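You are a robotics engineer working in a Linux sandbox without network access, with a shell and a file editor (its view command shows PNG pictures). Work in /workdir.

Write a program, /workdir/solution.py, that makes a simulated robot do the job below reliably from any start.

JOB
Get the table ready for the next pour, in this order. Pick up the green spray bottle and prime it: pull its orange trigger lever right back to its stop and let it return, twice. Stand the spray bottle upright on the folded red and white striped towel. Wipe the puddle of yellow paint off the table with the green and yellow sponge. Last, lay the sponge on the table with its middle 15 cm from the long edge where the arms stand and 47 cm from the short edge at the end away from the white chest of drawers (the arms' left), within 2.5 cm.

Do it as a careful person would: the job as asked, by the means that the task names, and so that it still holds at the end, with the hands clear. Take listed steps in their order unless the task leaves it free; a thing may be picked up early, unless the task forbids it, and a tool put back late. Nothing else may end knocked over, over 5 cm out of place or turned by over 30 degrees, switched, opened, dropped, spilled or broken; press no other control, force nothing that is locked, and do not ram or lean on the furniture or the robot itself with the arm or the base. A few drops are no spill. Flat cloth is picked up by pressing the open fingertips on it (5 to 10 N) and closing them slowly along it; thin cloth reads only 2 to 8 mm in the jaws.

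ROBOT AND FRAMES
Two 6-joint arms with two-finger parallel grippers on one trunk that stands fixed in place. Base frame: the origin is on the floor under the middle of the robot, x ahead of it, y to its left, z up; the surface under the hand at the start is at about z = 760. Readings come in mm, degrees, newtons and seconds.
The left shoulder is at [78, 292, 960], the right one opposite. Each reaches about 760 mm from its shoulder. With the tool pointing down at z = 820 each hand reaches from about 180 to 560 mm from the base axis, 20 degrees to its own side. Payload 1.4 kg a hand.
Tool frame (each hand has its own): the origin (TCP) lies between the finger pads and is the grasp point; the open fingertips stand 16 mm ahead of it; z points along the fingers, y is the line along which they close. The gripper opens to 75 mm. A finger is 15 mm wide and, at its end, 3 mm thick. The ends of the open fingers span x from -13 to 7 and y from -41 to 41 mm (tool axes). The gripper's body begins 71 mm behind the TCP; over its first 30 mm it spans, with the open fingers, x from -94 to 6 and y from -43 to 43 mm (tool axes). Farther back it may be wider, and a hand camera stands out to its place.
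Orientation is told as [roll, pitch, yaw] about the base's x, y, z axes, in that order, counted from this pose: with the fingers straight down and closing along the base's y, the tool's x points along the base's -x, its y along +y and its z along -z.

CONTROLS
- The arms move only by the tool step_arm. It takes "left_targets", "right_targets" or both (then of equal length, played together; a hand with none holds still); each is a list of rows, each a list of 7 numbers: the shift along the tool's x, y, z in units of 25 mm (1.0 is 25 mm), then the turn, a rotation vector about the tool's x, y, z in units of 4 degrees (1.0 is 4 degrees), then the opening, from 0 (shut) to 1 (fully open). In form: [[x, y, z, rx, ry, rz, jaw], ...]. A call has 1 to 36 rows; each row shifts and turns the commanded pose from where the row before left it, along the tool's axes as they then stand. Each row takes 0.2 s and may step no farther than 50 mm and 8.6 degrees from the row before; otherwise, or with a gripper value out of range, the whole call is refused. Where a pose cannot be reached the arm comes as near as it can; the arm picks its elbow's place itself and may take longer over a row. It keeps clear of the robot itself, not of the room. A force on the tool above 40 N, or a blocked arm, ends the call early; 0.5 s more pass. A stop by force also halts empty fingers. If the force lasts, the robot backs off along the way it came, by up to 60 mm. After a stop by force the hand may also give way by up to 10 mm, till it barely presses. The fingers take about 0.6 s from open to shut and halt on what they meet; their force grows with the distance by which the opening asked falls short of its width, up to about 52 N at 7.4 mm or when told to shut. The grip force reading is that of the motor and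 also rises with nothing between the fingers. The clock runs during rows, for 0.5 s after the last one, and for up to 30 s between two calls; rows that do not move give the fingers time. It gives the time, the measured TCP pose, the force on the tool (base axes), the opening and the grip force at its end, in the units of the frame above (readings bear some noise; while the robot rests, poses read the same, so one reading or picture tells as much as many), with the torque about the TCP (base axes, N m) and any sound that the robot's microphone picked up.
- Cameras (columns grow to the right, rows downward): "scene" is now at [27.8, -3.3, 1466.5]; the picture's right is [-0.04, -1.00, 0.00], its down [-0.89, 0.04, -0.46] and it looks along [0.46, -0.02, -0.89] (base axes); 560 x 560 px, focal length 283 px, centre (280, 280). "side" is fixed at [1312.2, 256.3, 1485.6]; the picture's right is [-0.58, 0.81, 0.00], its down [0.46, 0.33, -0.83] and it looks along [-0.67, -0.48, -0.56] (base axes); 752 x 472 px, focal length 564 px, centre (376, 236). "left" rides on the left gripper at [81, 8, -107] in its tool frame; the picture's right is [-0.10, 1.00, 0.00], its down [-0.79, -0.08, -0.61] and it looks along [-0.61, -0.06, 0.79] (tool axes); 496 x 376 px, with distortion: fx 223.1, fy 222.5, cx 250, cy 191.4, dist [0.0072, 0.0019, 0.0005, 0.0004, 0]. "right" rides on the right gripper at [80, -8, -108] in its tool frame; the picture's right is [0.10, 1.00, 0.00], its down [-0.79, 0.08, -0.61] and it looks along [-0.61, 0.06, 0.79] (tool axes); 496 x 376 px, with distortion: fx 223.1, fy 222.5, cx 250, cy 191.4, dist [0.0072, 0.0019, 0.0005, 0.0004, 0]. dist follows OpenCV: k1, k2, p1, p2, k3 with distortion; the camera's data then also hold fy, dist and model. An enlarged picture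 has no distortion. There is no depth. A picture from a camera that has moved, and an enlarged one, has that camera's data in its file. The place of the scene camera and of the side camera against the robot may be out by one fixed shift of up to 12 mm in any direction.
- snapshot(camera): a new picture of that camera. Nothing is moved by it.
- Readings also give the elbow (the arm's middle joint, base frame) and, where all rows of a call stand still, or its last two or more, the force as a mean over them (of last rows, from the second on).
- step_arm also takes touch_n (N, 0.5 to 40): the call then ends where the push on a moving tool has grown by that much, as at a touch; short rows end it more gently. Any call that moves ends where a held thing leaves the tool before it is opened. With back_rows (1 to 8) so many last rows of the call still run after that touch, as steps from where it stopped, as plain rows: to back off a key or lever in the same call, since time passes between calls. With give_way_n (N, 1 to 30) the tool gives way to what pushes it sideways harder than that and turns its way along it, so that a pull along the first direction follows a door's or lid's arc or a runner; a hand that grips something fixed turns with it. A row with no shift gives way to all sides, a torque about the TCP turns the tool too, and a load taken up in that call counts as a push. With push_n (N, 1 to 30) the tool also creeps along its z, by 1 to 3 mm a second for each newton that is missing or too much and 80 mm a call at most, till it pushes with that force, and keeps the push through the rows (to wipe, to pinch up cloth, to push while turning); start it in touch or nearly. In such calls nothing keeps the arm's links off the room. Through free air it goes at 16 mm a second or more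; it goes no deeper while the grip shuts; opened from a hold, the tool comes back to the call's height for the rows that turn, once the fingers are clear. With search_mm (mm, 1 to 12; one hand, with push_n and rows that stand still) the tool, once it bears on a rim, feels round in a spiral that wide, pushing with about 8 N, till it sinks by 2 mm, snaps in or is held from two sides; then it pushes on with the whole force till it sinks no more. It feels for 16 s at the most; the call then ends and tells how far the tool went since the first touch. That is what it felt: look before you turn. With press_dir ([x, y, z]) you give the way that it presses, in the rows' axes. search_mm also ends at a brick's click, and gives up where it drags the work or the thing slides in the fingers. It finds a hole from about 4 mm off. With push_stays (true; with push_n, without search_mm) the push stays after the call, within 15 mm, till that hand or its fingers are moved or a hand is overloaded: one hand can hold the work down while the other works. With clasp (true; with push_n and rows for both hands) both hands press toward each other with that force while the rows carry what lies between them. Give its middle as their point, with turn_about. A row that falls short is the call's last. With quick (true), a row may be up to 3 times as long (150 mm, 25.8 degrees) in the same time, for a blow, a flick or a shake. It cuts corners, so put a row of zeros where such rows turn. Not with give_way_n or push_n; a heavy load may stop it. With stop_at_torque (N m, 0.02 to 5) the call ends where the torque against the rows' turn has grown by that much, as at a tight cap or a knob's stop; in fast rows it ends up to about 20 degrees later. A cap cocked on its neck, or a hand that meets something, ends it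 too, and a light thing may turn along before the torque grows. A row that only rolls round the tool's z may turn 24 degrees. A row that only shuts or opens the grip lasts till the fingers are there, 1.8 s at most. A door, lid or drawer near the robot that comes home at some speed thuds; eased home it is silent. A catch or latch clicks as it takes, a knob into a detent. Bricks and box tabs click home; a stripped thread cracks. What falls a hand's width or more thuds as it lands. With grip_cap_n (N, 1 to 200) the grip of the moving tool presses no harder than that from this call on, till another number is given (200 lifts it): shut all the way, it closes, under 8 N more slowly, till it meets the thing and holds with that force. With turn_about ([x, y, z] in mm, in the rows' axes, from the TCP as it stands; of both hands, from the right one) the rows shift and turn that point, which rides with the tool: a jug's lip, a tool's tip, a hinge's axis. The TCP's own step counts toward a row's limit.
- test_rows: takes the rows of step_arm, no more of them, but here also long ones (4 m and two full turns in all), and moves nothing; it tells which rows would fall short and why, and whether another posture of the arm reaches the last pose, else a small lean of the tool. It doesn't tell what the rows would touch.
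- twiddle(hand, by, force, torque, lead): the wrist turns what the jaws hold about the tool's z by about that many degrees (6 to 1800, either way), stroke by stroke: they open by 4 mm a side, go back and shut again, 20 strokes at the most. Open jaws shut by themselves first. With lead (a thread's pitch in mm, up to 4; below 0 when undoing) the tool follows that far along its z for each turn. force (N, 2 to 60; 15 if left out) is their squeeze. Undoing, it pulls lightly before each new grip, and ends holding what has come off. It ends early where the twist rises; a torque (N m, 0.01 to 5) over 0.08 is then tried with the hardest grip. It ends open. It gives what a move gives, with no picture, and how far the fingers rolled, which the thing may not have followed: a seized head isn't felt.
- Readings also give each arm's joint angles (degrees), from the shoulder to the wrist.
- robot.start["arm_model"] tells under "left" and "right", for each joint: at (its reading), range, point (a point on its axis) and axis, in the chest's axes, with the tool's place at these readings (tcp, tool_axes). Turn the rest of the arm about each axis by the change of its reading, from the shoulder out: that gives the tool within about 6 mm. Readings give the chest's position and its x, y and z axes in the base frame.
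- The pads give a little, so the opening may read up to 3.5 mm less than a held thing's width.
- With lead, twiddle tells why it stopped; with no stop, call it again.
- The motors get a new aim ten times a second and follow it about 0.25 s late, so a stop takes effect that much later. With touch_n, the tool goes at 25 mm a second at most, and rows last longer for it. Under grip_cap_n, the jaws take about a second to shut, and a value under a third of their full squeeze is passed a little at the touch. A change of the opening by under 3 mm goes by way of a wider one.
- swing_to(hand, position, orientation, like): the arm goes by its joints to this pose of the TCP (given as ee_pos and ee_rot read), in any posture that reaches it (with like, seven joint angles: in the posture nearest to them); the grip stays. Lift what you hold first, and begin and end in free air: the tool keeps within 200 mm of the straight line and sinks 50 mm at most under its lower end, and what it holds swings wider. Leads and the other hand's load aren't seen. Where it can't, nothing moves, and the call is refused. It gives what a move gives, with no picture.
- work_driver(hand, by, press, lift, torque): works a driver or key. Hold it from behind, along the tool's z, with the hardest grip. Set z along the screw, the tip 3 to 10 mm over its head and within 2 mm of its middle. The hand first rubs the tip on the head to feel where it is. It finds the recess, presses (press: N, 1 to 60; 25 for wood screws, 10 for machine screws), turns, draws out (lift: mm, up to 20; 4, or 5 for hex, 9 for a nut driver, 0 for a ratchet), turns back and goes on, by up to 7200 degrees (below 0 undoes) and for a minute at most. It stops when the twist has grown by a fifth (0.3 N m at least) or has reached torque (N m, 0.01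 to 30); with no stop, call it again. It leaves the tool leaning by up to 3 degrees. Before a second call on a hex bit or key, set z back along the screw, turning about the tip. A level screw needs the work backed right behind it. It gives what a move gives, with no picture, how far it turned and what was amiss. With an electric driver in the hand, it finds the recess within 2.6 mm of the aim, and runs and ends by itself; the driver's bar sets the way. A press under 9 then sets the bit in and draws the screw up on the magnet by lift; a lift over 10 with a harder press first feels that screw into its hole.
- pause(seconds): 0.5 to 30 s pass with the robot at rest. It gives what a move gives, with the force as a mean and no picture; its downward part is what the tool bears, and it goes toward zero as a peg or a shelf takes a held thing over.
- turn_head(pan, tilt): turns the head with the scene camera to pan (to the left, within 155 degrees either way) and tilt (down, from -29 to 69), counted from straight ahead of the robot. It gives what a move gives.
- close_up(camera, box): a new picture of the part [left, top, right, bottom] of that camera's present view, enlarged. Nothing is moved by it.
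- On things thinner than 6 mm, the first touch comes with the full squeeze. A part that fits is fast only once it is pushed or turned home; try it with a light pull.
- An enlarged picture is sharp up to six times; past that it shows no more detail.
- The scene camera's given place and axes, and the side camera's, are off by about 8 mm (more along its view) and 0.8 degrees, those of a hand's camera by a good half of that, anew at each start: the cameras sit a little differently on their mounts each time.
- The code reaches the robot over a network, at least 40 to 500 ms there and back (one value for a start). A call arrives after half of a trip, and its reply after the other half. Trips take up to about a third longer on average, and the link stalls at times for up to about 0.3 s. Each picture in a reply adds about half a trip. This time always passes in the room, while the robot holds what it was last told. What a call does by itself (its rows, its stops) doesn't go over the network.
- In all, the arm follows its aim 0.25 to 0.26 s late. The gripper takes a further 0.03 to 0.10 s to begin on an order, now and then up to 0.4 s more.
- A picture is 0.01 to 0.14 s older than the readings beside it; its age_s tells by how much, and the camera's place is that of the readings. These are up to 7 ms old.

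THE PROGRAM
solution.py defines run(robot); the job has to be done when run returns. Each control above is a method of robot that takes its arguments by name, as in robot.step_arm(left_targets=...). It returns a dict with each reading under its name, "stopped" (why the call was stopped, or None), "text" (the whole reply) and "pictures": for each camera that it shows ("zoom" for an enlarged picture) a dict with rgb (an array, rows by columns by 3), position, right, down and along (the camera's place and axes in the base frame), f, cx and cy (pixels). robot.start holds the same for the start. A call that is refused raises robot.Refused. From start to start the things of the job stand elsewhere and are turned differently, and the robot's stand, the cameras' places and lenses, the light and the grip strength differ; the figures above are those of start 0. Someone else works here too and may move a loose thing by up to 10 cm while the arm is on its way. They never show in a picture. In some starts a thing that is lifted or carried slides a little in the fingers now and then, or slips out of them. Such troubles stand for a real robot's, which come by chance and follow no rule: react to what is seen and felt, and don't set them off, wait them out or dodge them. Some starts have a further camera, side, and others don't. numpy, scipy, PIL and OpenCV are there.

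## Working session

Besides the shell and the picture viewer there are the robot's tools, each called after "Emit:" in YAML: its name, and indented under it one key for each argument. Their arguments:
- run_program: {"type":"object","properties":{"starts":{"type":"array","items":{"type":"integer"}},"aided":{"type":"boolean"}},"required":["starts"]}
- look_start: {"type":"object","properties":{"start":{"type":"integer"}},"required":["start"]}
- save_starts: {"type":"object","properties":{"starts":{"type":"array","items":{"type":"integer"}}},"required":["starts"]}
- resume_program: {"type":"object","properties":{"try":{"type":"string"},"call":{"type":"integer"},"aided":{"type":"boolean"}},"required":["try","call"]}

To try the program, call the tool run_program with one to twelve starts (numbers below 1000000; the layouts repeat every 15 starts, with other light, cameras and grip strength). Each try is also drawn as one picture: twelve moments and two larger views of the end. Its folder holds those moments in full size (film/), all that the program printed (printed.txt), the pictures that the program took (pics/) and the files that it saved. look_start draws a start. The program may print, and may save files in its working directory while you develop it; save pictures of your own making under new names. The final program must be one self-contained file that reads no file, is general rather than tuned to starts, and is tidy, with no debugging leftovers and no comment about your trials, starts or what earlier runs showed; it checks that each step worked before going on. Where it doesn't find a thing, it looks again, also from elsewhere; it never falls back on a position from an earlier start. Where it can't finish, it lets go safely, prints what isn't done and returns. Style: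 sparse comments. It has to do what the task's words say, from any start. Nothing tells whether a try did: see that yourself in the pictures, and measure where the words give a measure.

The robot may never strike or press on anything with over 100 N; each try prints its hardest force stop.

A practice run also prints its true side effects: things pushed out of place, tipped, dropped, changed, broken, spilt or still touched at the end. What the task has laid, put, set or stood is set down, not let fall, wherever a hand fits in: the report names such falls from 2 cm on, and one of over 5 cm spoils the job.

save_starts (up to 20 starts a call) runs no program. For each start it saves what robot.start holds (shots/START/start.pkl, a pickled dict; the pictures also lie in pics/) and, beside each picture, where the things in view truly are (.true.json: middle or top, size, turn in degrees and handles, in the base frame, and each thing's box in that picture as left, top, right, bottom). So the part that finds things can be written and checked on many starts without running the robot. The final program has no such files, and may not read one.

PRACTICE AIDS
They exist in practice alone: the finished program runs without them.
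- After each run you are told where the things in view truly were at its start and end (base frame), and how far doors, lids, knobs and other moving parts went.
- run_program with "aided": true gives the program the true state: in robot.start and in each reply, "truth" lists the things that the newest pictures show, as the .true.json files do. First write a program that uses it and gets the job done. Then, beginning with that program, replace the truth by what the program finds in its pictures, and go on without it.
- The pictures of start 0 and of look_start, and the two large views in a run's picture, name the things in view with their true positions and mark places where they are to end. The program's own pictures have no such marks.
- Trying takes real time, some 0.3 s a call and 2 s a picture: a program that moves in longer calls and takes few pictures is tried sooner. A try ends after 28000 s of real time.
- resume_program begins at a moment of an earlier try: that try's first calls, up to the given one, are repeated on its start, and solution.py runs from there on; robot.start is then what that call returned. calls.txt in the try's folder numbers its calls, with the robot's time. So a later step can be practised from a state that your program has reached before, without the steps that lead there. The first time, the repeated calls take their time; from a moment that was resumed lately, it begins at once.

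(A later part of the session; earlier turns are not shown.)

View /workdir/view/m0.png

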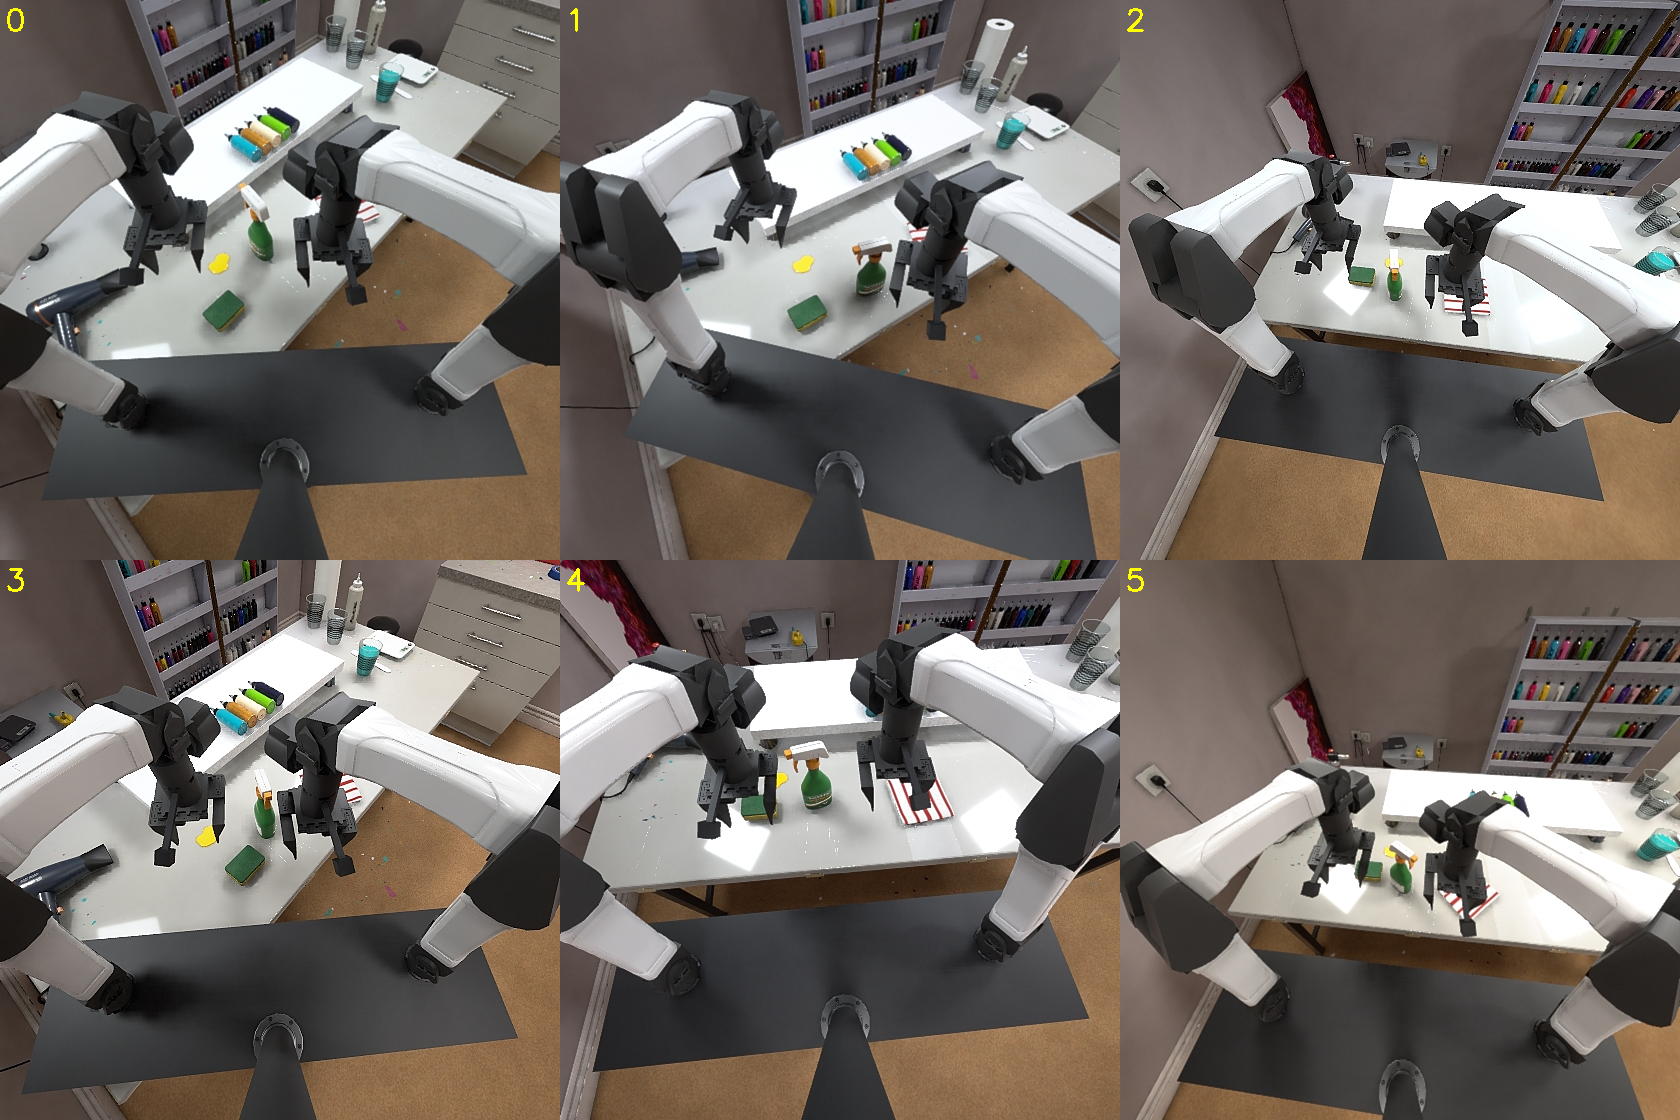

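View /workdir/view/m6.png

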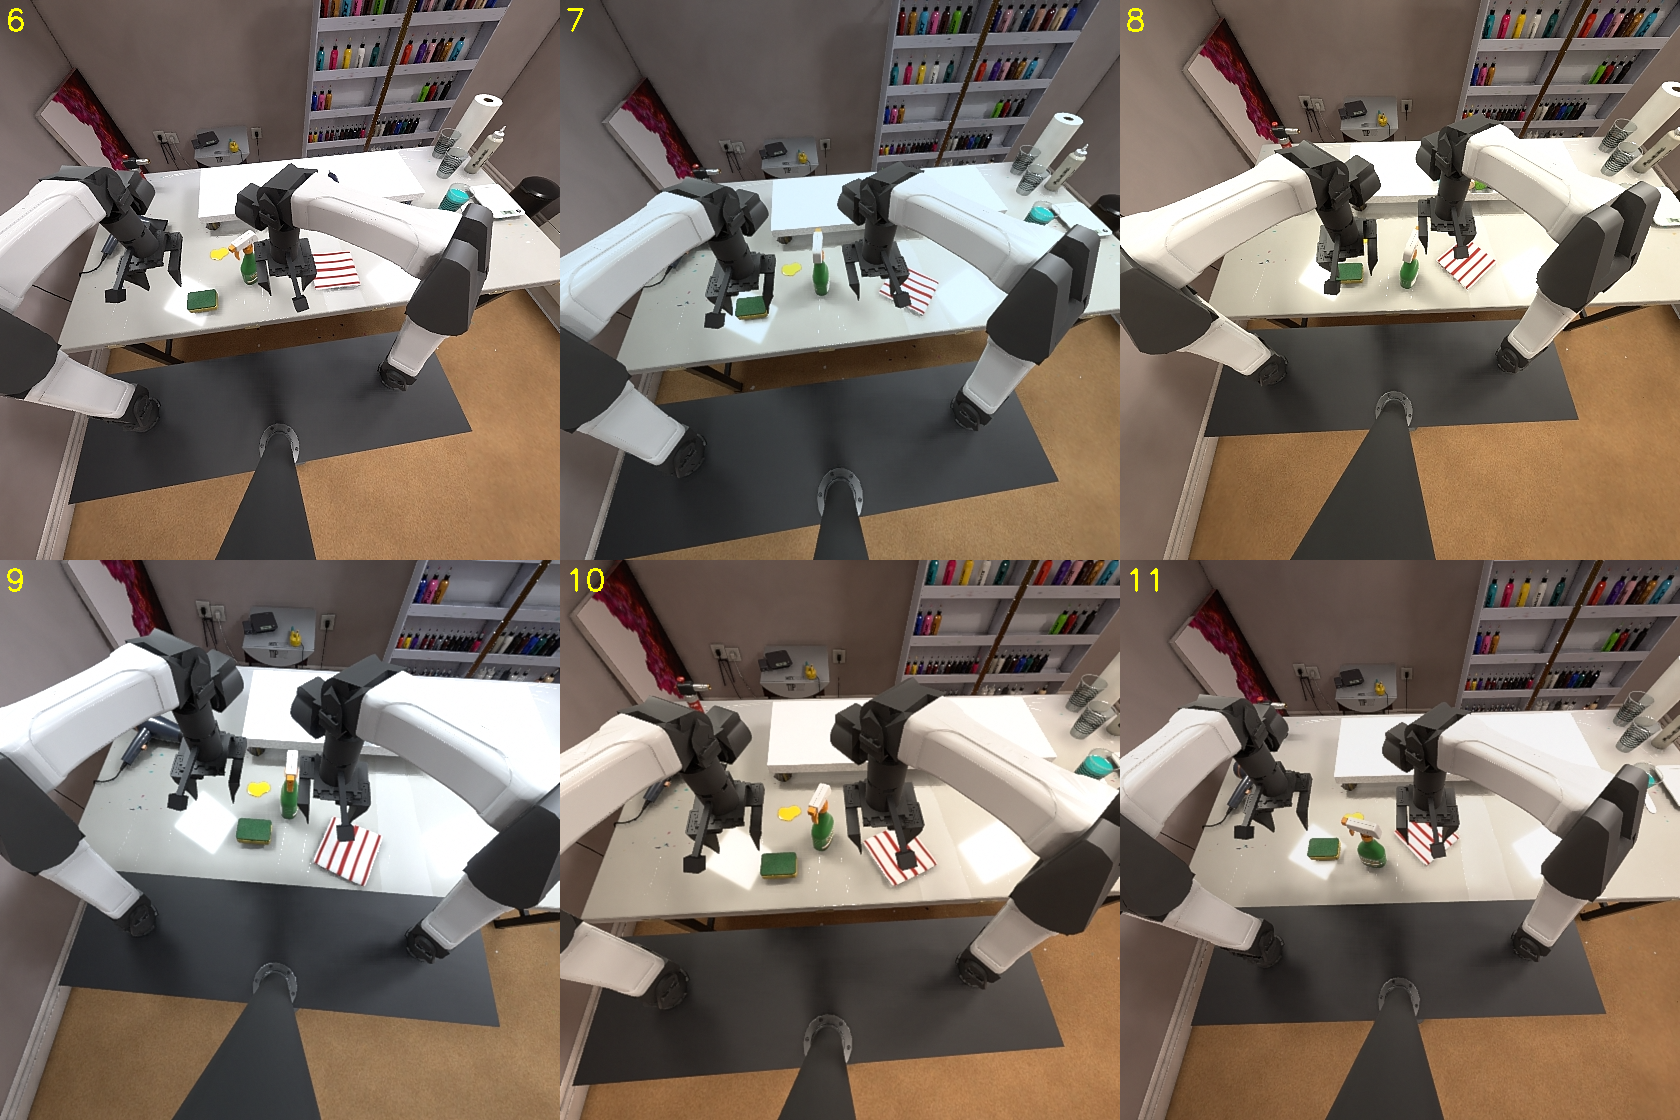

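View /workdir/view/m12.png

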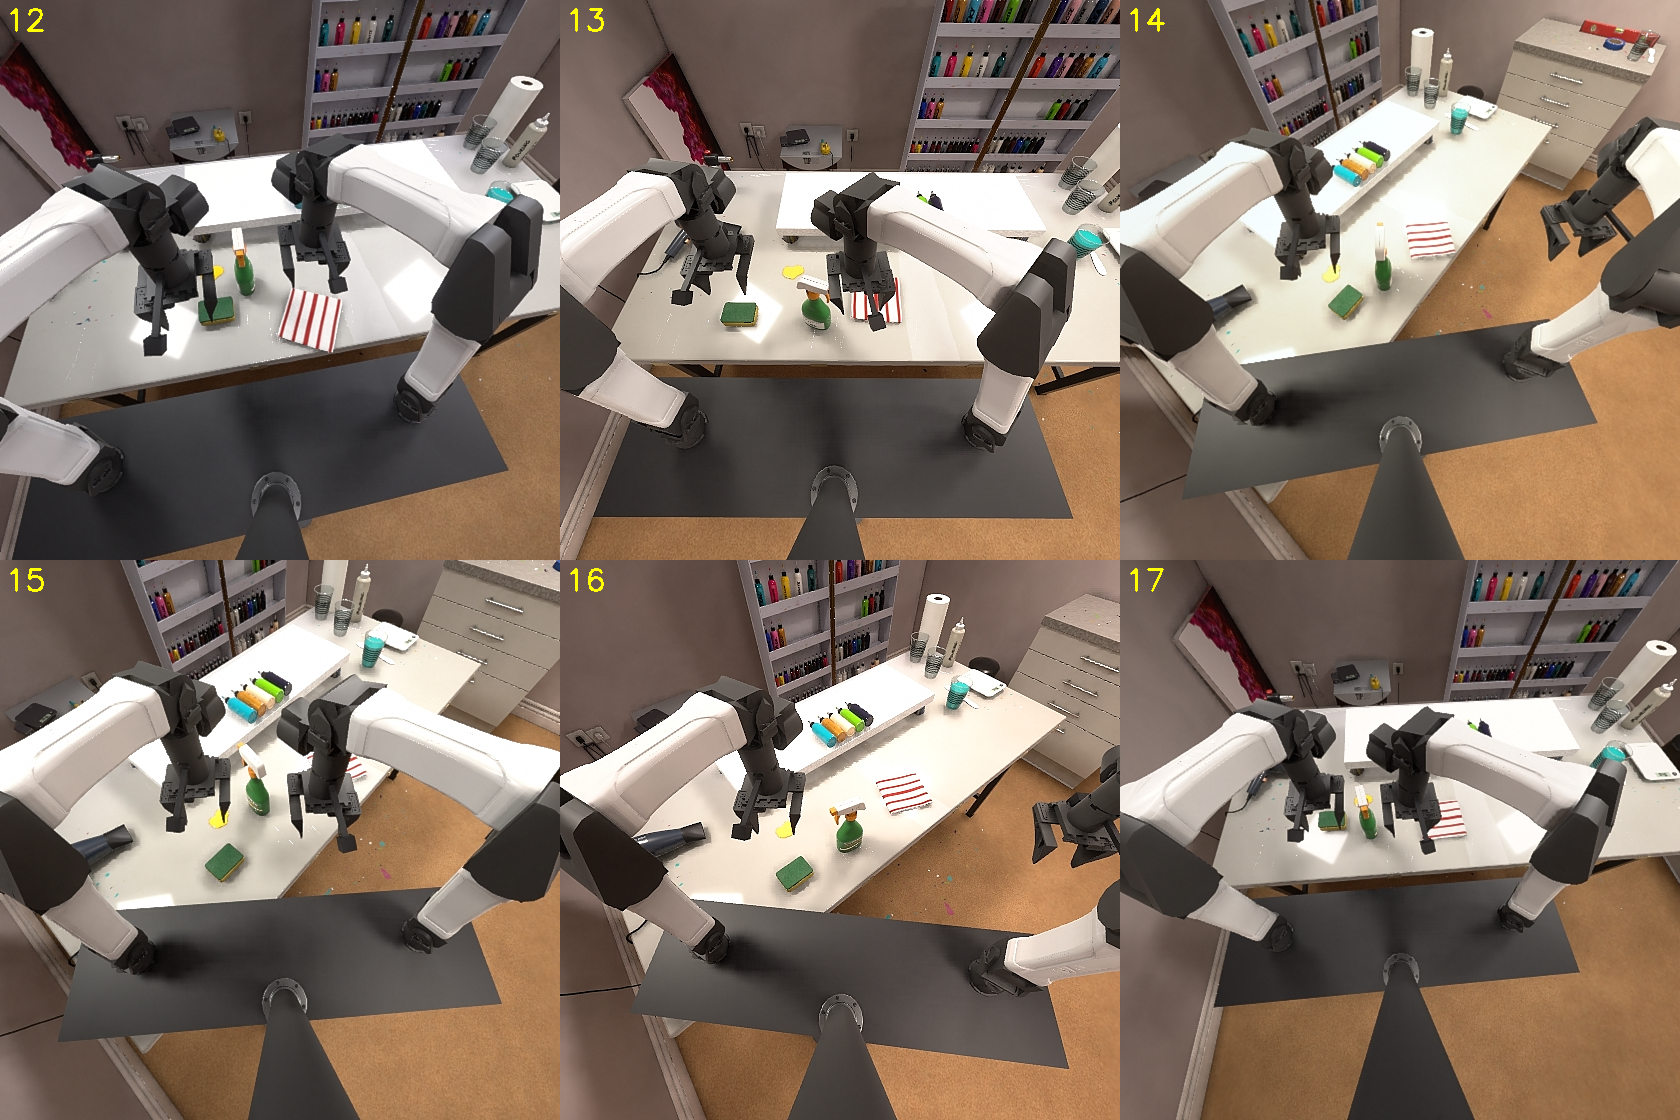

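```bash
cd /workdir && cat > dev/kin0.py <<'E'
import pickle,numpy as np
from scipy.spatial.transform import Rotation as Rot
np.set_printoptions(precision=2,suppress=True,linewidth=160)
def fk(m,q,pts=False):
    R=np.eye(3);t=np.zeros(3);P=[];A=[]
    for i in range(7):
        a=np.array(m['axis'][i]);p=np.array(m['point'][i])
        P.append(R@p+t);A.append(R@a)
        if not a.any():continue
        Ri=Rot.from_rotvec(a/np.linalg.norm(a)*np.radians(q[i]-m['at'][i])).as_matrix()
        t=R@(p-Ri@p)+t;R=R@Ri
    if pts: return np.array(P),np.array(A)
    return R@np.array(m['tcp'])+t,R@np.array(m['tool_axes']).T
D=[pickle.load(open(f'shots/{s}/start.pkl','rb')) for s in range(20)]
for h in('left','right'):
    for s in (0,1,14):
        m=D[s]['arm_model'][h]
        P,A=fk(m,[0,0,0,90,0,90,0],True);print(h,s);print(np.hstack([P,A]));print(*fk(m,[0,0,0,90,0,90,0]))
    m=D[0]['arm_model'][h]
    for d in D[:6]+D[14:15]:
        p,R=fk(m,d[h+'_joint angles']);print(p+d['chest position']-d[h+'_ee_pos'],d['chest position'])
for d in D: print({c:(p['f'],p['rgb'].shape[:2]) for c,p in d['pictures'].items()},d['pictures']['side']['position'])
E
python3 dev/kin0.py
```

```text
left 0
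[[ 60.   300.   -40.9    0.     0.    -1.  ]
 [ 80.   299.94   0.    -0.     1.     0.  ]
 [ 80.   299.94   0.     0.     0.     0.  ]
 [ 80.   299.97 263.99  -0.     1.    -0.  ]
 [324.99 299.95 323.93  -0.     1.     0.  ]
 [398.98 300.01 363.49   0.    -0.     1.  ]
 [434.19 300.02 323.94  -1.    -0.     0.  ]]
[565.25 299.97 279.89] [[-0. -0.  1.]
 [-0.  1.  0.]
 [-1. -0. -0.]]
left 1
[[ 60.   300.   -40.9    0.     0.    -1.  ]
 [ 80.04 299.97   0.    -0.     1.     0.  ]
 [ 80.04 299.97   0.     0.     0.     0.  ]
 [ 80.03 299.95 263.96  -0.     1.    -0.  ]
 [325.   299.96 324.01  -0.     1.    -0.  ]
 [399.04 299.97 363.55   0.     0.     1.  ]
 [434.31 299.97 324.05  -1.     0.     0.  ]]
[565.36 299.94 280.  ] [[-0.  0.  1.]
 [-0.  1. -0.]
 [-1. -0. -0.]]
left 14
[[ 60.   300.   -40.9    0.     0.    -1.  ]
 [ 79.95 300.     0.     0.     1.     0.  ]
 [ 79.95 300.     0.     0.     0.     0.  ]
 [ 80.   299.92 264.04   0.     1.    -0.  ]
 [325.04 299.96 323.98   0.     1.    -0.  ]
 [399.07 299.95 363.48   0.    -0.     1.  ]
 [434.35 299.93 323.96  -1.     0.     0.  ]]
[565.36 299.94 279.95] [[-0.  0.  1.]
 [ 0.  1. -0.]
 [-1.  0. -0.]]
[ 0.15 -0.3   0.06] [0.0, 0.1, 960.0]
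[0.   0.07 0.16] [0.1, -0.1, 960.0]
[0.02 0.08 0.26] [-0.1, -0.1, 960.2]
[-0.02  0.19 -0.19] [-0.1, 0.0, 960.0]
[-0.17 -0.12 -0.16] [-0.2, 0.0, 960.0]
[-0.01 -0.29  0.03] [0.0, 0.0, 960.1]
[-0.09  0.07 -0.27] [-0.1, -0.0, 960.1]
right 0
[[  60.   -300.    -40.9     0.      0.      1.  ]
 [  80.   -299.94   -0.     -0.      1.      0.  ]
 [  80.   -299.94   -0.      0.      0.      0.  ]
 [  79.96 -300.01  263.95   -0.      1.      0.  ]
 [ 324.99 -299.97  323.95   -0.      1.     -0.  ]
 [ 398.94 -300.01  363.4     0.      0.     -1.  ]
 [ 434.29 -300.06  323.98    1.     -0.     -0.  ]]
[ 565.24 -300.    279.92] [[-0.  0.  1.]
 [-0.  1. -0.]
 [-1. -0. -0.]]
right 1
[[  60.   -300.    -40.9     0.      0.      1.  ]
 [  79.97 -299.98    0.     -0.      1.      0.  ]
 [  79.97 -299.98    0.      0.      0.      0.  ]
 [  80.03 -299.98  264.     -0.      1.     -0.  ]
 [ 324.96 -299.92  324.01   -0.      1.     -0.  ]
 [ 398.93 -300.02  363.51    0.      0.     -1.  ]
 [ 434.26 -299.95  324.06    1.      0.      0.  ]]
[ 565.21 -299.94  280.08] [[ 0.  0.  1.]
 [ 0.  1.  0.]
 [-1.  0.  0.]]
right 14
[[  60.   -300.    -40.9     0.      0.      1.  ]
 [  80.02 -299.94    0.      0.      1.      0.  ]
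 [  80.02 -299.94    0.      0.      0.      0.  ]
 [  80.   -299.96  263.98    0.      1.      0.  ]
 [ 325.   -300.03  323.96    0.      1.     -0.  ]
 [ 398.91 -300.01  363.43    0.     -0.     -1.  ]
 [ 434.2  -300.01  323.93    1.     -0.      0.  ]]
[ 565.24 -300.05  279.93] [[ 0.  0.  1.]
 [-0.  1. -0.]
 [-1. -0.  0.]]
[-0.09  0.09  0.27] [0.0, 0.1, 960.0]
[-0.02  0.19  0.21] [0.1, -0.1, 960.0]
[ 0.02 -0.12 -0.09] [-0.1, -0.1, 960.2]
[-0.56 -0.19  0.13] [-0.1, 0.0, 960.0]
[-0.14  0.5   0.16] [-0.2, 0.0, 960.0]
[ 0.23 -0.15 -0.22] [0.0, 0.0, 960.1]
[-0.4   0.13  0.14] [-0.1, -0.0, 960.1]
{'scene': (282.7, (560, 560)), 'right': (223.1, (376, 496)), 'left': (223.1, (376, 496)), 'side': (564.1, (472, 752))} [1312.2  256.3 1485.6]
{'scene': (274.0, (560, 560)), 'right': (223.1, (376, 496)), 'left': (223.1, (376, 496)), 'side': (555.4, (472, 752))} [ 994.8  353.8 1743. ]
{'scene': (212.2, (560, 560)), 'right': (223.1, (376, 496)), 'left': (223.1, (376, 496)), 'side': (540.1, (472, 752))} [1014.2 -681.5 1620.3]
{'scene': (281.5, (560, 560)), 'right': (223.1, (376, 496)), 'left': (223.1, (376, 496)), 'side': (622.3, (472, 752))} [ 1469.9 -1096.2  1627.9]
{'scene': (282.4, (560, 560)), 'right': (223.1, (376, 496)), 'left': (223.1, (376, 496)), 'side': (614.3, (472, 752))} [1155.9  -36.1 1591.5]
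{'scene': (229.8, (560, 560)), 'right': (223.1, (376, 496)), 'left': (223.1, (376, 496)), 'side': (648.4, (472, 752))} [1423.4 -743.5 1734.5]
{'scene': (224.6, (560, 560)), 'right': (223.1, (376, 496)), 'left': (223.1, (376, 496)), 'side': (410.8, (472, 752))} [  390.5 -1056.9  1597.5]
{'scene': (236.7, (560, 560)), 'right': (223.1, (376, 496)), 'left': (223.1, (376, 496)), 'side': (393.5, (472, 752))} [  488.9 -1087.8  1604.4]
{'scene': (221.5, (560, 560)), 'right': (223.1, (376, 496)), 'left': (223.1, (376, 496)), 'side': (648.4, (472, 752))} [1201.6  339.6 1794.4]
{'scene': (268.9, (560, 560)), 'right': (223.1, (376, 496)), 'left': (223.1, (376, 496)), 'side': (392.4, (472, 752))} [ 557.5 -934.  1710.2]
{'scene': (278.4, (560, 560)), 'right': (223.1, (376, 496)), 'left': (223.1, (376, 496)), 'side': (410.6, (472, 752))} [  512.6 -1139.9  1516.5]
{'scene': (243.3, (560, 560)), 'right': (223.1, (376, 496)), 'left': (223.1, (376, 496)), 'side': (586.1, (472, 752))} [1120.6 -387.2 1547.4]
{'scene': (282.0, (560, 560)), 'right': (223.1, (376, 496)), 'left': (223.1, (376, 496)), 'side': (391.1, (472, 752))} [ 590.  -943.3 1709. ]
{'scene': (262.5, (560, 560)), 'right': (223.1, (376, 496)), 'left': (223.1, (376, 496)), 'side': (576.8, (472, 752))} [1035.6 -542.4 1646.8]
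{'scene': (235.4, (560, 560)), 'right': (223.1, (376, 496)), 'left': (223.1, (376, 496)), 'side': (605.4, (472, 752))} [1686.8 -272.1 1767.2]
{'scene': (260.2, (560, 560)), 'right': (223.1, (376, 496)), 'left': (223.1, (376, 496)), 'side': (637.2, (472, 752))} [  498.8 -1215.8  1489.2]
{'scene': (254.3, (560, 560)), 'right': (223.1, (376, 496)), 'left': (223.1, (376, 496)), 'side': (414.1, (472, 752))} [1399.7 -534.1 1477.5]
{'scene': (220.4, (560, 560)), 'right': (223.1, (376, 496)), 'left': (223.1, (376, 496)), 'side': (648.4, (472, 752))} [1301.8 -511.2 1909.3]
{'scene': (224.2, (560, 560)), 'right': (223.1, (376, 496)), 'left': (223.1, (376, 496)), 'side': (648.4, (472, 752))} [  165.6 -1037.9  1621.7]
{'scene': (270.4, (560, 560)), 'right': (223.1, (376, 496)), 'left': (223.1, (376, 496)), 'side': (585.4, (472, 752))} [1282.5 -174.2 1439.7]
```

```bash
cd /workdir && cat > dev/kin.py <<'E'
import numpy as np
from scipy.spatial.transform import Rotation as Rot
np.set_printoptions(precision=1,suppress=True,linewidth=170)
SIDE={'left':1.0,'right':-1.0}
DOWN=np.diag([-1.0,1.0,-1.0])
LO=np.array([-148,-88,2,-88,2,-118.]);HI=np.array([173,118,175,88,178,118.])
def rx(a): return Rot.from_rotvec([np.radians(a),0,0]).as_matrix()
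def ry(a): return Rot.from_rotvec([0,np.radians(a),0]).as_matrix()
def rz(a): return Rot.from_rotvec([0,0,np.radians(a)]).as_matrix()
def rpy2R(r): return Rot.from_euler('xyz',r,degrees=True).as_matrix()@DOWN
def R2rpy(R): return Rot.from_matrix(R@DOWN).as_euler('xyz',degrees=True)
FWD=np.array([[0,0,1.],[0,1,0],[-1,0,0]])
def fk(hand,q,pts=False):
    s=SIDE[hand]
    R=rz(-s*q[0]);p=np.array([60,300*s,960.])+R@[20,0,0];P=[p]
    R=R@ry(q[1]);p=p+R@[0,0,264];P.append(p)
    R=R@ry(q[2]-90);p=p+R@[245,0,60];P.append(p)
    R=R@ry(q[3]);p=p+R@[74,0,0];P.append(p)
    R=R@rz(s*(q[4]-90))@rx(-s*q[5]);P.append(p+R@[95,0,0]);p=p+R@[166.3,0,-44];P.append(p)
    return (p,R@FWD,np.array(P)) if pts else (p,R@FWD)
def ik(hand,p,R):
    s=SIDE[hand]
    w=np.asarray(p)-166.3*R[:,2]-44*R[:,0]-[60,300*s,960]
    az=np.degrees(np.arctan2(w[1],w[0]))
    M=rz(-az)@R@FWD.T
    z=M[:,0]
    pitch=np.degrees(np.arctan2(-z[2],z[0]));yaw=np.degrees(np.arcsin(np.clip(z[1],-1,1)))
    X=(ry(pitch)@rz(yaw)).T@M
    roll=np.degrees(np.arctan2(X[2,1],X[1,1]))
    u=np.hypot(w[0],w[1])-20-74*np.cos(np.radians(pitch));v=w[2]+74*np.sin(np.radians(pitch))
    d=np.hypot(u,v);a,b=264,np.hypot(245,60)
    if d>a+b-1 or d<30: return None
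    q2=np.degrees(np.arctan2(u,v)-np.arccos((a*a+d*d-b*b)/(2*a*d)))
    q3=180-np.degrees(np.arccos((a*a+b*b-d*d)/(2*a*b)))+np.degrees(np.arctan2(60,245))
    return np.array([-s*az,q2,q3,pitch-q2-q3+90,90+s*yaw,-s*roll])
def margin(hand,p,R):
    q=ik(hand,p,R)
    return -99 if q is None else min((q-LO).min(),(HI-q).min())
def q7(q): return [float(x) for x in (q[0],q[1],0,*q[2:])]
def q6(q): return np.array([q[0],q[1],*q[3:]])
E
cat > dev/t1.py <<'E'
from kin import *
import pickle
for s in (0,1,14):
  d=pickle.load(open(f'../shots/{s}/start.pkl','rb'))
  for h in SIDE:
    q=q6(d[h+'_joint angles']);p,R=fk(h,q)
    print(p-d[h+'_ee_pos'],R2rpy(R)-d[h+'_ee_rot'],ik(h,p,R)-q)
    import kin0x
    for k in range(2):
        q=np.random.uniform(LO+30,HI-30);q[1]=abs(q[1])/2;p,R=fk(h,q);p2,R2=kin0x.fk(d['arm_model'][h],q7(q));print('   ',p-p2-[0,0,960],abs(R-R2).max().round(3),ik(h,p,R)-q)
for q in ([0,-30,80,30,90,0],[20,-40,90,40,90,0],[0,-45,110,60,90,0]):
    print(fk('left',q,True))
E
sed -n '1,13p' dev/kin0.py | grep -v set_print > dev/kin0x.py; cd dev; python3 t1.py
```

```text
[ 0.2 -0.4  0.1] [ 0. -0. -0.] [ 0. -0.  0. -0.  0.  0.]
    [0.1 0.  0. ] 0.0 [ 0. -0.  0. -0.  0.  0.]
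    [0.1 0.  0.1] 0.0 [ 0. -0. -0.  0.  0.  0.]
[-0.1 -0.   0.3] [ 0.1 -0.1 -0. ] [ 0.  0. -0.  0.  0.  0.]
    [-0.   0.1  0. ] 0.0 [ 0.  0.  0.  0. -0.  0.]
    [0.1 0.1 0.1] 0.0 [ 0.  0.  0. -0.  0. -0.]
[-0.   0.2  0.2] [ 0.1 -0.   0. ] [ 0.  0. -0.  0.  0.  0.]
    [ 0.1 -0.  -0.1] 0.0 [-0.  0. -0.  0. -0.  0.]
    [0.  0.1 0. ] 0.0 [ 0. -0. -0.  0.  0.  0.]
[-0.1  0.3  0.2] [ 0.  -0.1 -0. ] [ 0.  0. -0.  0.  0.  0.]
    [ 0.1 -0.1 -0.1] 0.0 [ 0. -0.  0.  0.  0.  0.]
    [ 0.  -0.  -0.1] 0.0 [ 0.  0.  0. -0.  0.  0.]
[ 0.   0.1 -0.3] [0.1 0.  0. ] [ 0. -0.  0. -0.  0.  0.]
    [ 0.  -0.   0.1] 0.0 [ 0. -0. -0.  0.  0.  0.]
    [-0.1 -0.   0. ] 0.0 [ 0.  0.  0. -0. -0. -0.]
[-0.2  0.1  0. ] [ 0.   0.  -0.1] [ 0. -0. -0.  0.  0.  0.]
    [-0.  -0.   0.1] 0.0 [ 0.  0.  0. -0.  0.  0.]
    [ 0.   0.1 -0. ] 0.0 [-0. -0. -0.  0.  0. -0.]
(array([ 341.4,  300. , 1390.5]), array([[ 0.2,  0. ,  1. ],
       [ 0. ,  1. ,  0. ],
       [-1. ,  0. ,  0.2]]), array([[  80. ,  300. ,  960. ],
       [ -52. ,  300. , 1188.6],
       [  97.1,  300. , 1392.1],
       [ 170. ,  300. , 1404.9],
       [ 263.5,  300. , 1421.4],
       [ 341.4,  300. , 1390.5]]))
(array([ 285.3,  218. , 1321.7]), array([[-0. ,  0.3,  0.9],
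       [-0. ,  0.9, -0.3],
       [-1. ,  0. , -0. ]]), array([[  78.8,  293.2,  960. ],
       [ -80.7,  351.2, 1162.2],
       [  59.5,  300.2, 1365.7],
       [ 129. ,  274.9, 1365.7],
       [ 218.3,  242.4, 1365.7],
       [ 285.3,  218. , 1321.7]]))
(array([ 261.6,  300. , 1130.7]), array([[-0.6,  0. ,  0.8],
       [ 0. ,  1. ,  0. ],
       [-0.8,  0. , -0.6]]), array([[  80. ,  300. ,  960. ],
       [-106.7,  300. , 1146.7],
       [  90. ,  300. , 1304.6],
       [ 150.6,  300. , 1262.2],
       [ 228.4,  300. , 1207.7],
       [ 261.6,  300. , 1130.7]]))
```

```bash
cd /workdir && cat > dev/e1.py <<'E'
import pickle,os,sys
def proj(c,P):
    d=np.asarray(P,float)-c['position'];z=d@c['along']
    return np.array([c['cx']+c['f']*(d@c['right'])/z,c['cy']+c['f']*(d@c['down'])/z])
def show(tag,r):
    print(tag,r['time_s'],r['stopped'],list(r.get('pictures',{})),*[(r[h+'_ee_pos'],r[h+'_ee_rot'],r[h+'_ft_force']) for h in SIDE])
def run(robot):
    print(os.getcwd(),os.listdir('.'),os.path.exists('/workdir/dev/kin.py'),[a for a in dir(robot) if a[0]!='_'])
    T={t['name']:t for t in robot.start['truth']} if isinstance(robot.start['truth'],list) else None
    print(robot.start['truth'])
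    for h in SIDE:
        q=[-10,-15,85,60,90,0];p,R=fk(h,q);print(p,R2rpy(R))
        r=robot.swing_to(hand=h,position=list(p),orientation=list(R2rpy(R)),like=q7(q));show('swing',r)
    print(r['text'])
    r=robot.snapshot(camera='scene');print(r['text']);print(list(r));c=r['pictures']['scene']
    b=T['small spray bottle']['centre']
    u=proj(c,b);r=robot.close_up(camera='scene',box=[int(u[0]-50),int(u[1]-50),int(u[0]+50),int(u[1]+50)])
    print(r['text'],{k:(v if k!='rgb' else v.shape) for k,v in r['pictures']['zoom'].items()})
    c=robot.start['pictures']['side']
    u=proj(c,b);r=robot.close_up(camera='side',box=[int(u[0]-75),int(u[1]-75),int(u[0]+75),int(u[1]+75)])
    print(r['text'],{k:(v if k!='rgb' else v.shape) for k,v in r['pictures']['zoom'].items()})
    for i in range(2):
        r=robot.step_arm(right_targets=[[0,0,0,0,0,0,1]]*2);show('zero',r)
    print(r['text'])
    for i in range(3):
        r=robot.step_arm(right_targets=[[0,0,1,0,0,0,1]]*1);show('z25',r)
    for i in range(3):
        r=robot.step_arm(right_targets=[[0,0,-1,0,0,0,1]]*1);show('-z25',r)
    for i in range(5):
        r=robot.step_arm(right_targets=[[0,.08,0,0,0,0,1]]*1);show('y2',r)
    print(robot.test_rows(right_targets=[[0,0,20,0,0,0,1]])['text'])
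E
cat dev/kin.py dev/e1.py > solution.py
```

```text
(no output)
```

Emit:
run_program:
  starts: [4]
  aided: true

```text
start 4: the program ran to its end; ended at 17 s after 19 calls; force stops 0; side effects: sponge was laid on the spill, not wiped over it; picture: runs/002_start4/film.png
truly, at the start (base frame, mm): small spray bottle middle [488.0, 33.0, 872.0], turned -76.0 degrees; small spray bottle trigger middle [480.0, 63.0, 940.0], turned to -0.0 degrees (shut 0.0, open 20.0); folded tea towel middle [472.0, -266.0, 768.0], turned -83.0 degrees; sponge middle [478.0, 191.0, 776.0]; table front edge top [405.0, -250.0, 760.0], turned -90.0 degrees
truly, at the end (base frame, mm): small spray bottle middle [488.0, 33.0, 872.0], turned -76.0 degrees; small spray bottle trigger middle [480.0, 63.0, 940.0], turned to -0.0 degrees (shut 0.0, open 20.0); folded tea towel middle [472.0, -266.0, 768.0], turned -83.0 degrees; sponge middle [478.0, 191.0, 776.0]; table front edge top [405.0, -250.0, 760.0], turned -90.0 degrees
truly, parts that move: small spray bottle trigger turns from 0 (shut) to 20 (open) degrees: -0 at the start, -0 to -0 on the way, -0 at the end
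eft_opening: 75.0
left_grasp_force: 0.0
left_joint angles: [-10.0, -14.9, 0.0, 84.9, 60.4, 90.0, 0.2]
left_elbow: [15.1, 293.1, 1213.6]
right_ee_pos: [371.8, -353.5, 1168.1]
right_ee_rot: [0.1, -50.1, -9.8]
right_ft_force: [1.2, 1.0, 2.3]
right_mean force: [0.39, 0.31, 1.4]
right_wrist_torque: [0.0, 0.03, 0.01]
right_opening: 75.3
right_grasp_force: 0.0
right_joint angles: [-9.8, -15.2, 0.0, 84.9, 60.1, 89.9, 0.0]
right_elbow: [13.0, -290.0, 1214.2]
right joints allow a turn about the tool's z of: [120.0, -120.0]
chest position: [-0.2, 0.0, 960.0]
chest axes: [[1.0, 0.0, 0.0], [0.0, 1.0, 0.0], [0.0, 0.0, 1.0]]
head pan, tilt: [-5.0, 63.0]
z25 7.1 None [] ([371.8, 354.9, 1166.0], [-0.2, -49.6, 10.3], [-0.3, -1.1, -0.3]) ([390.4, -359.5, 1152.3], [0.0, -50.3, -10.0], [2.1, 1.1, 4.3])
z25 8.0 None [] ([371.8, 354.9, 1166.0], [-0.2, -49.6, 10.3], [-0.4, -1.4, -1.8]) ([407.9, -362.0, 1136.6], [-0.1, -50.1, -10.0], [-1.2, 0.6, -0.7])
z25 9.0 None [] ([371.8, 354.9, 1166.0], [-0.2, -49.6, 10.3], [-0.1, -1.1, -0.3]) ([426.1, -366.0, 1120.7], [0.0, -50.2, -10.0], [0.2, 0.4, 0.3])
-z25 10.0 None [] ([371.8, 355.0, 1166.0], [-0.2, -49.6, 10.3], [0.3, -1.2, -0.2]) ([410.8, -363.8, 1125.7], [0.0, -49.1, -10.1], [0.2, 1.1, -3.7])
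-z25 10.9 None [] ([371.8, 355.0, 1166.1], [-0.2, -49.6, 10.3], [0.0, -0.8, -0.9]) ([393.0, -360.1, 1144.9], [-0.1, -49.6, -10.0], [-0.8, 0.3, -3.3])
-z25 11.8 None [] ([371.8, 355.0, 1166.1], [-0.2, -49.6, 10.3], [-0.7, -0.5, -1.8]) ([376.7, -356.9, 1160.5], [-0.1, -49.6, -9.9], [-0.1, -0.6, -1.6])
y2 12.8 None [] ([371.8, 355.0, 1166.1], [-0.2, -49.6, 10.3], [-0.8, -1.9, -1.3]) ([375.5, -355.3, 1161.9], [0.0, -49.5, -9.9], [0.5, -1.4, -1.0])
y2 13.8 None [] ([371.8, 355.0, 1166.1], [-0.2, -49.6, 10.3], [0.2, 0.0, -1.0]) ([376.1, -352.3, 1161.8], [0.0, -49.5, -9.7], [0.6, -1.5, -2.8])
y2 14.7 None [] ([371.8, 355.1, 1166.1], [-0.2, -49.6, 10.3], [0.4, -0.6, -1.6]) ([375.8, -349.9, 1163.9], [0.0, -49.7, -9.7], [-0.5, -0.7, -3.9])
y2 15.6 None [] ([371.8, 355.1, 1166.1], [-0.2, -49.6, 10.3], [0.1, -0.8, -0.5]) ([376.4, -348.2, 1164.0], [0.0, -49.7, -9.7], [-1.0, -0.7, -3.7])
y2 16.6 None [] ([371.8, 355.1, 1166.1], [-0.2, -49.6, 10.3], [-0.6, -0.4, -1.3]) ([376.4, -345.9, 1163.9], [0.0, -49.7, -9.7], [-0.3, -1.1, -2.2])
right hand would fall short: row 1 (row 1: the arm is stretched; short by 19.0 mm and 0.0 degrees; no clear posture reaches the last pose from here; it does with the tool turned by [-5.0, -30.0, 0.0] degrees about the base axes)
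```

```bash
cd /workdir && ls -R runs/002_start4 | head -40; cut -c1-420 runs/002_start4/printed.txt | grep -v '^\(left_\|right_\|chest\)' | head -40; cat runs/002_start4/calls.txt | head -8 | cut -c1-200
```

```text
runs/002_start4:
calls.txt
film
film.png
pics
printed.txt
solution.py

runs/002_start4/film:
00_0s.png
01_0s.png
02_3s.png
03_3s.png
04_3s.png
05_9s.png
06_9s.png
07_15s.png
08_15s.png
09_15s.png
10_17s.png
11_17s.png

runs/002_start4/pics:
000_left.json
000_left.png
000_right.json
000_right.png
000_scene.json
000_scene.png
000_side.json
000_side.png
003_scene.json
003_scene.png
004_zoom.json
004_zoom.png
005_zoom.json
005_zoom.png
/workdir/runs/002_start4 ['.link', 'solution.py', 'printed.txt', 'pics'] True ['Refused', 'start']
[{'name': 'small spray bottle', 'centre': [488.0, 33.0, 872.0], 'size': [99.0, 52.0, 225.0], 'yaw': -76.0, 'tilt': 0, 'foot_top_z': [760.0, 985.0]}, {'name': 'small spray bottle trigger', 'centre': [480.0, 63.0, 940.0], 'handles': [[479.0, 69.0, 935.0]], 'moves': 'turns', 'axis': [-0.97, -0.25, 0.0], 'pivot': [481.0, 59.0, 963.0], 'now': -0.0, 'shut_open': [0.0, 20.0]}, {'name': 'folded tea towel', 'centre': [472.0, 
[ 372.4  355.1 1167. ] [  0. -50.  10.]
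swing 1.3 None [] ([371.7, 354.7, 1165.9], [-0.2, -49.6, 10.3], [0.8, -2.4, 0.9]) ([311.2, -118.7, 1002.7], [0.8, -0.2, 0.1], [-0.7, 0.4, 0.3])
[ 372.4 -355.1 1167. ] [ -0. -50. -10.]
swing 2.8 None [] ([371.8, 354.7, 1165.9], [-0.2, -49.6, 10.3], [-0.8, -1.3, -0.1]) ([371.8, -353.3, 1168.2], [0.2, -50.2, -9.8], [0.4, 0.9, 3.5])
time_s: 2.8
head pan, tilt: [-5.0, 63.0]
taken
['stopped', 'text', 'taken', 'truth', 'pictures']
5.60 times; it has an f, cx and cy of its own {'position': array([  26.9,   -6.5, 1466.1]), 'right': array([-0.1, -1. ,  0. ]), 'down': array([-0.9,  0.1, -0.5]), 'along': array([ 0.5, -0. , -0.9]), 'f': 1581.3, 'cx': 453.6, 'cy': 576.8, 'age_s': 0.101, 'rgb': (560, 560, 3)}
3.15 times; it has an f, cx and cy of its own {'position': array([1155.9,  -36.1, 1591.5]), 'right': array([-0.3,  1. ,  0. ]), 'down': array([ 0.6,  0.2, -0.7]), 'along': array([-0.7, -0.2, -0.7]), 'f': 1933.0, 'cx': -108.6, 'cy': 3.1, 'age_s': 0.099, 'rgb': (472, 752, 3)}
zero 5.0 None [] ([371.8, 354.8, 1166.0], [-0.2, -49.6, 10.3], [-0.3, 0.8, -0.6]) ([371.8, -353.5, 1168.2], [0.1, -50.2, -9.8], [0.1, 0.5, 2.5])
zero 6.1 None [] ([371.8, 354.8, 1166.0], [-0.2, -49.6, 10.3], [-0.4, -1.6, -1.5]) ([371.8, -353.5, 1168.1], [0.1, -50.1, -9.8], [1.2, 1.0, 2.3])
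time_s: 6.1
right joints allow a turn about the tool's z of: [120.0, -120.0]
head pan, tilt: [-5.0, 63.0]
z25 7.1 None [] ([371.8, 354.9, 1166.0], [-0.2, -49.6, 10.3], [-0.3, -1.1, -0.3]) ([390.4, -359.5, 1152.3], [0.0, -50.3, -10.0], [2.1, 1.1, 4.3])
z25 8.0 None [] ([371.8, 354.9, 1166.0], [-0.2, -49.6, 10.3], [-0.4, -1.4, -1.8]) ([407.9, -362.0, 1136.6], [-0.1, -50.1, -10.0], [-1.2, 0.6, -0.7])
z25 9.0 None [] ([371.8, 354.9, 1166.0], [-0.2, -49.6, 10.3], [-0.1, -1.1, -0.3]) ([426.1, -366.0, 1120.7], [0.0, -50.2, -10.0], [0.2, 0.4, 0.3])
-z25 10.0 None [] ([371.8, 355.0, 1166.0], [-0.2, -49.6, 10.3], [0.3, -1.2, -0.2]) ([410.8, -363.8, 1125.7], [0.0, -49.1, -10.1], [0.2, 1.1, -3.7])
-z25 10.9 None [] ([371.8, 355.0, 1166.1], [-0.2, -49.6, 10.3], [0.0, -0.8, -0.9]) ([393.0, -360.1, 1144.9], [-0.1, -49.6, -10.0], [-0.8, 0.3, -3.3])
-z25 11.8 None [] ([371.8, 355.0, 1166.1], [-0.2, -49.6, 10.3], [-0.7, -0.5, -1.8]) ([376.7, -356.9, 1160.5], [-0.1, -49.6, -9.9], [-0.1, -0.6, -1.6])
y2 12.8 None [] ([371.8, 355.0, 1166.1], [-0.2, -49.6, 10.3], [-0.8, -1.9, -1.3]) ([375.5, -355.3, 1161.9], [0.0, -49.5, -9.9], [0.5, -1.4, -1.0])
y2 13.8 None [] ([371.8, 355.0, 1166.1], [-0.2, -49.6, 10.3], [0.2, 0.0, -1.0]) ([376.1, -352.3, 1161.8], [0.0, -49.5, -9.7], [0.6, -1.5, -2.8])
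y2 14.7 None [] ([371.8, 355.1, 1166.1], [-0.2, -49.6, 10.3], [0.4, -0.6, -1.6]) ([375.8, -349.9, 1163.9], [0.0, -49.7, -9.7], [-0.5, -0.7, -3.9])
y2 15.6 None [] ([371.8, 355.1, 1166.1], [-0.2, -49.6, 10.3], [0.1, -0.8, -0.5]) ([376.4, -348.2, 1164.0], [0.0, -49.7, -9.7], [-1.0, -0.7, -3.7])
y2 16.6 None [] ([371.8, 355.1, 1166.1], [-0.2, -49.6, 10.3], [-0.6, -0.4, -1.3]) ([376.4, -345.9, 1163.9], [0.0, -49.7, -9.7], [-0.3, -1.1, -2.2])
right hand would fall short: row 1 (row 1: the arm is stretched; short by 19.0 mm and 0.0 degrees; no clear posture reaches the last pose from here; it does with the tool turned by [-5.0, -30.0, 0.0] degrees about the base axes)
1 1.3 s swing_to
2 2.8 s swing_to
3 3.0 s snapshot
4 3.4 s close_up
5 3.7 s close_up
6 5.0 s step_arm
7 6.1 s step_arm
8 7.1 s step_arm
```

```bash
cd /workdir && python3 -c "
import cv2,numpy as np
p='runs/002_start4/pics/'
a=[cv2.imread(p+n) for n in('003_scene.png','004_zoom.png','005_zoom.png')]
a[2]=cv2.resize(a[2][:,140:612],(560,560))
cv2.imwrite('view/a.png',np.hstack(a))"
```

```text
(no output)
```

View /workdir/view/a.png

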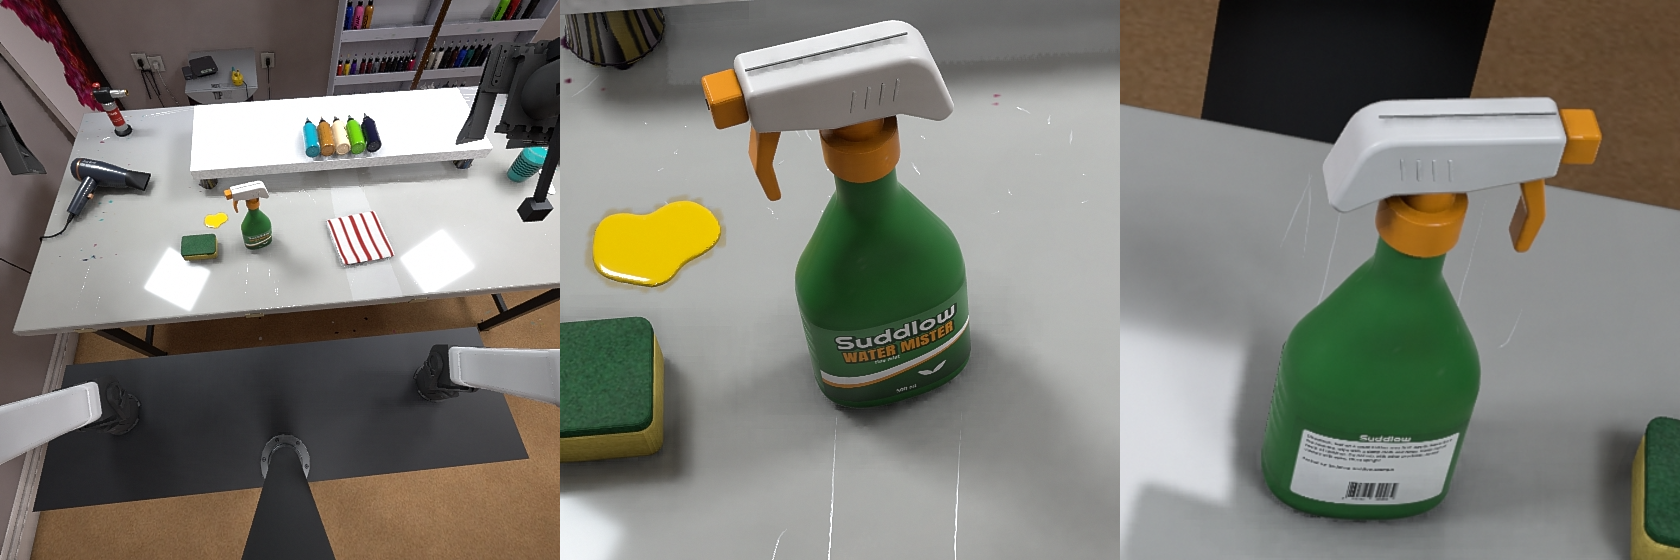

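```bash
cd /workdir && cat > dev/util.py <<'E'
import cv2,json,numpy as np,glob,os
def load(p):
    c=json.load(open(p.replace('.png','.json')))
    for k in('position','right','down','along'): c[k]=np.array(c[k],float)
    c['rgb']=cv2.imread(p)[:,:,::-1].copy();return c
def proj(c,P):
    d=np.asarray(P,float)-c['position'];z=d@c['along']
    return np.stack([c['cx']+c['f']*(d@c['right'])/z,c['cy']+c.get('fy',c['f'])*(d@c['down'])/z],-1)
def warp(c,o,a,b,ra,rb,s):
    A,B=np.meshgrid(np.arange(ra[0],ra[1],s),np.arange(rb[1],rb[0],-s))
    uv=proj(c,np.array(o)+A[...,None]*np.array(a)+B[...,None]*np.array(b)).astype('f4')-.5
    return cv2.remap(c['rgb'],uv[...,0],uv[...,1],cv2.INTER_LINEAR)
def tile(ims,n,size=None):
    ims=[i if size is None else cv2.resize(i,size,interpolation=cv2.INTER_AREA) for i in ims]
    h=max(i.shape[0] for i in ims);w=max(i.shape[1] for i in ims)
    ims=[np.pad(i,((0,h-i.shape[0]),(0,w-i.shape[1]),(0,0))) for i in ims]
    while len(ims)%n: ims.append(ims[0]*0)
    return np.vstack([np.hstack(ims[k:k+n]) for k in range(0,len(ims),n)])
def save(n,im): cv2.imwrite('/workdir/view/'+n+'.png',im[:,:,::-1])
E
cd dev; cat > t2.py <<'E'
from util import *
a=np.radians(104);e=np.array([np.cos(a),np.sin(a),0]);o=np.array([488,33,760])-8.5*e
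ims=[]
for n in('004','005'):
    c=load(f'../runs/002_start4/pics/{n}_zoom.png')
    im=warp(c,o,e,[0,0,1],(-80,90),(-30,260),1/3)
    for x in range(-80,90,10):
        cv2.line(im,((x+80)*3,0),((x+80)*3,900),(255,255,0) if x%50==0 else (90,90,160),1)
    for z in range(-30,260,10):
        cv2.line(im,(0,(260-z)*3),(600,(260-z)*3),(255,255,0) if z%50==0 else (90,90,160),1)
    ims.append(im)
save('a',tile(ims,2))
E
python3 t2.py
```

```text
(no output)
```

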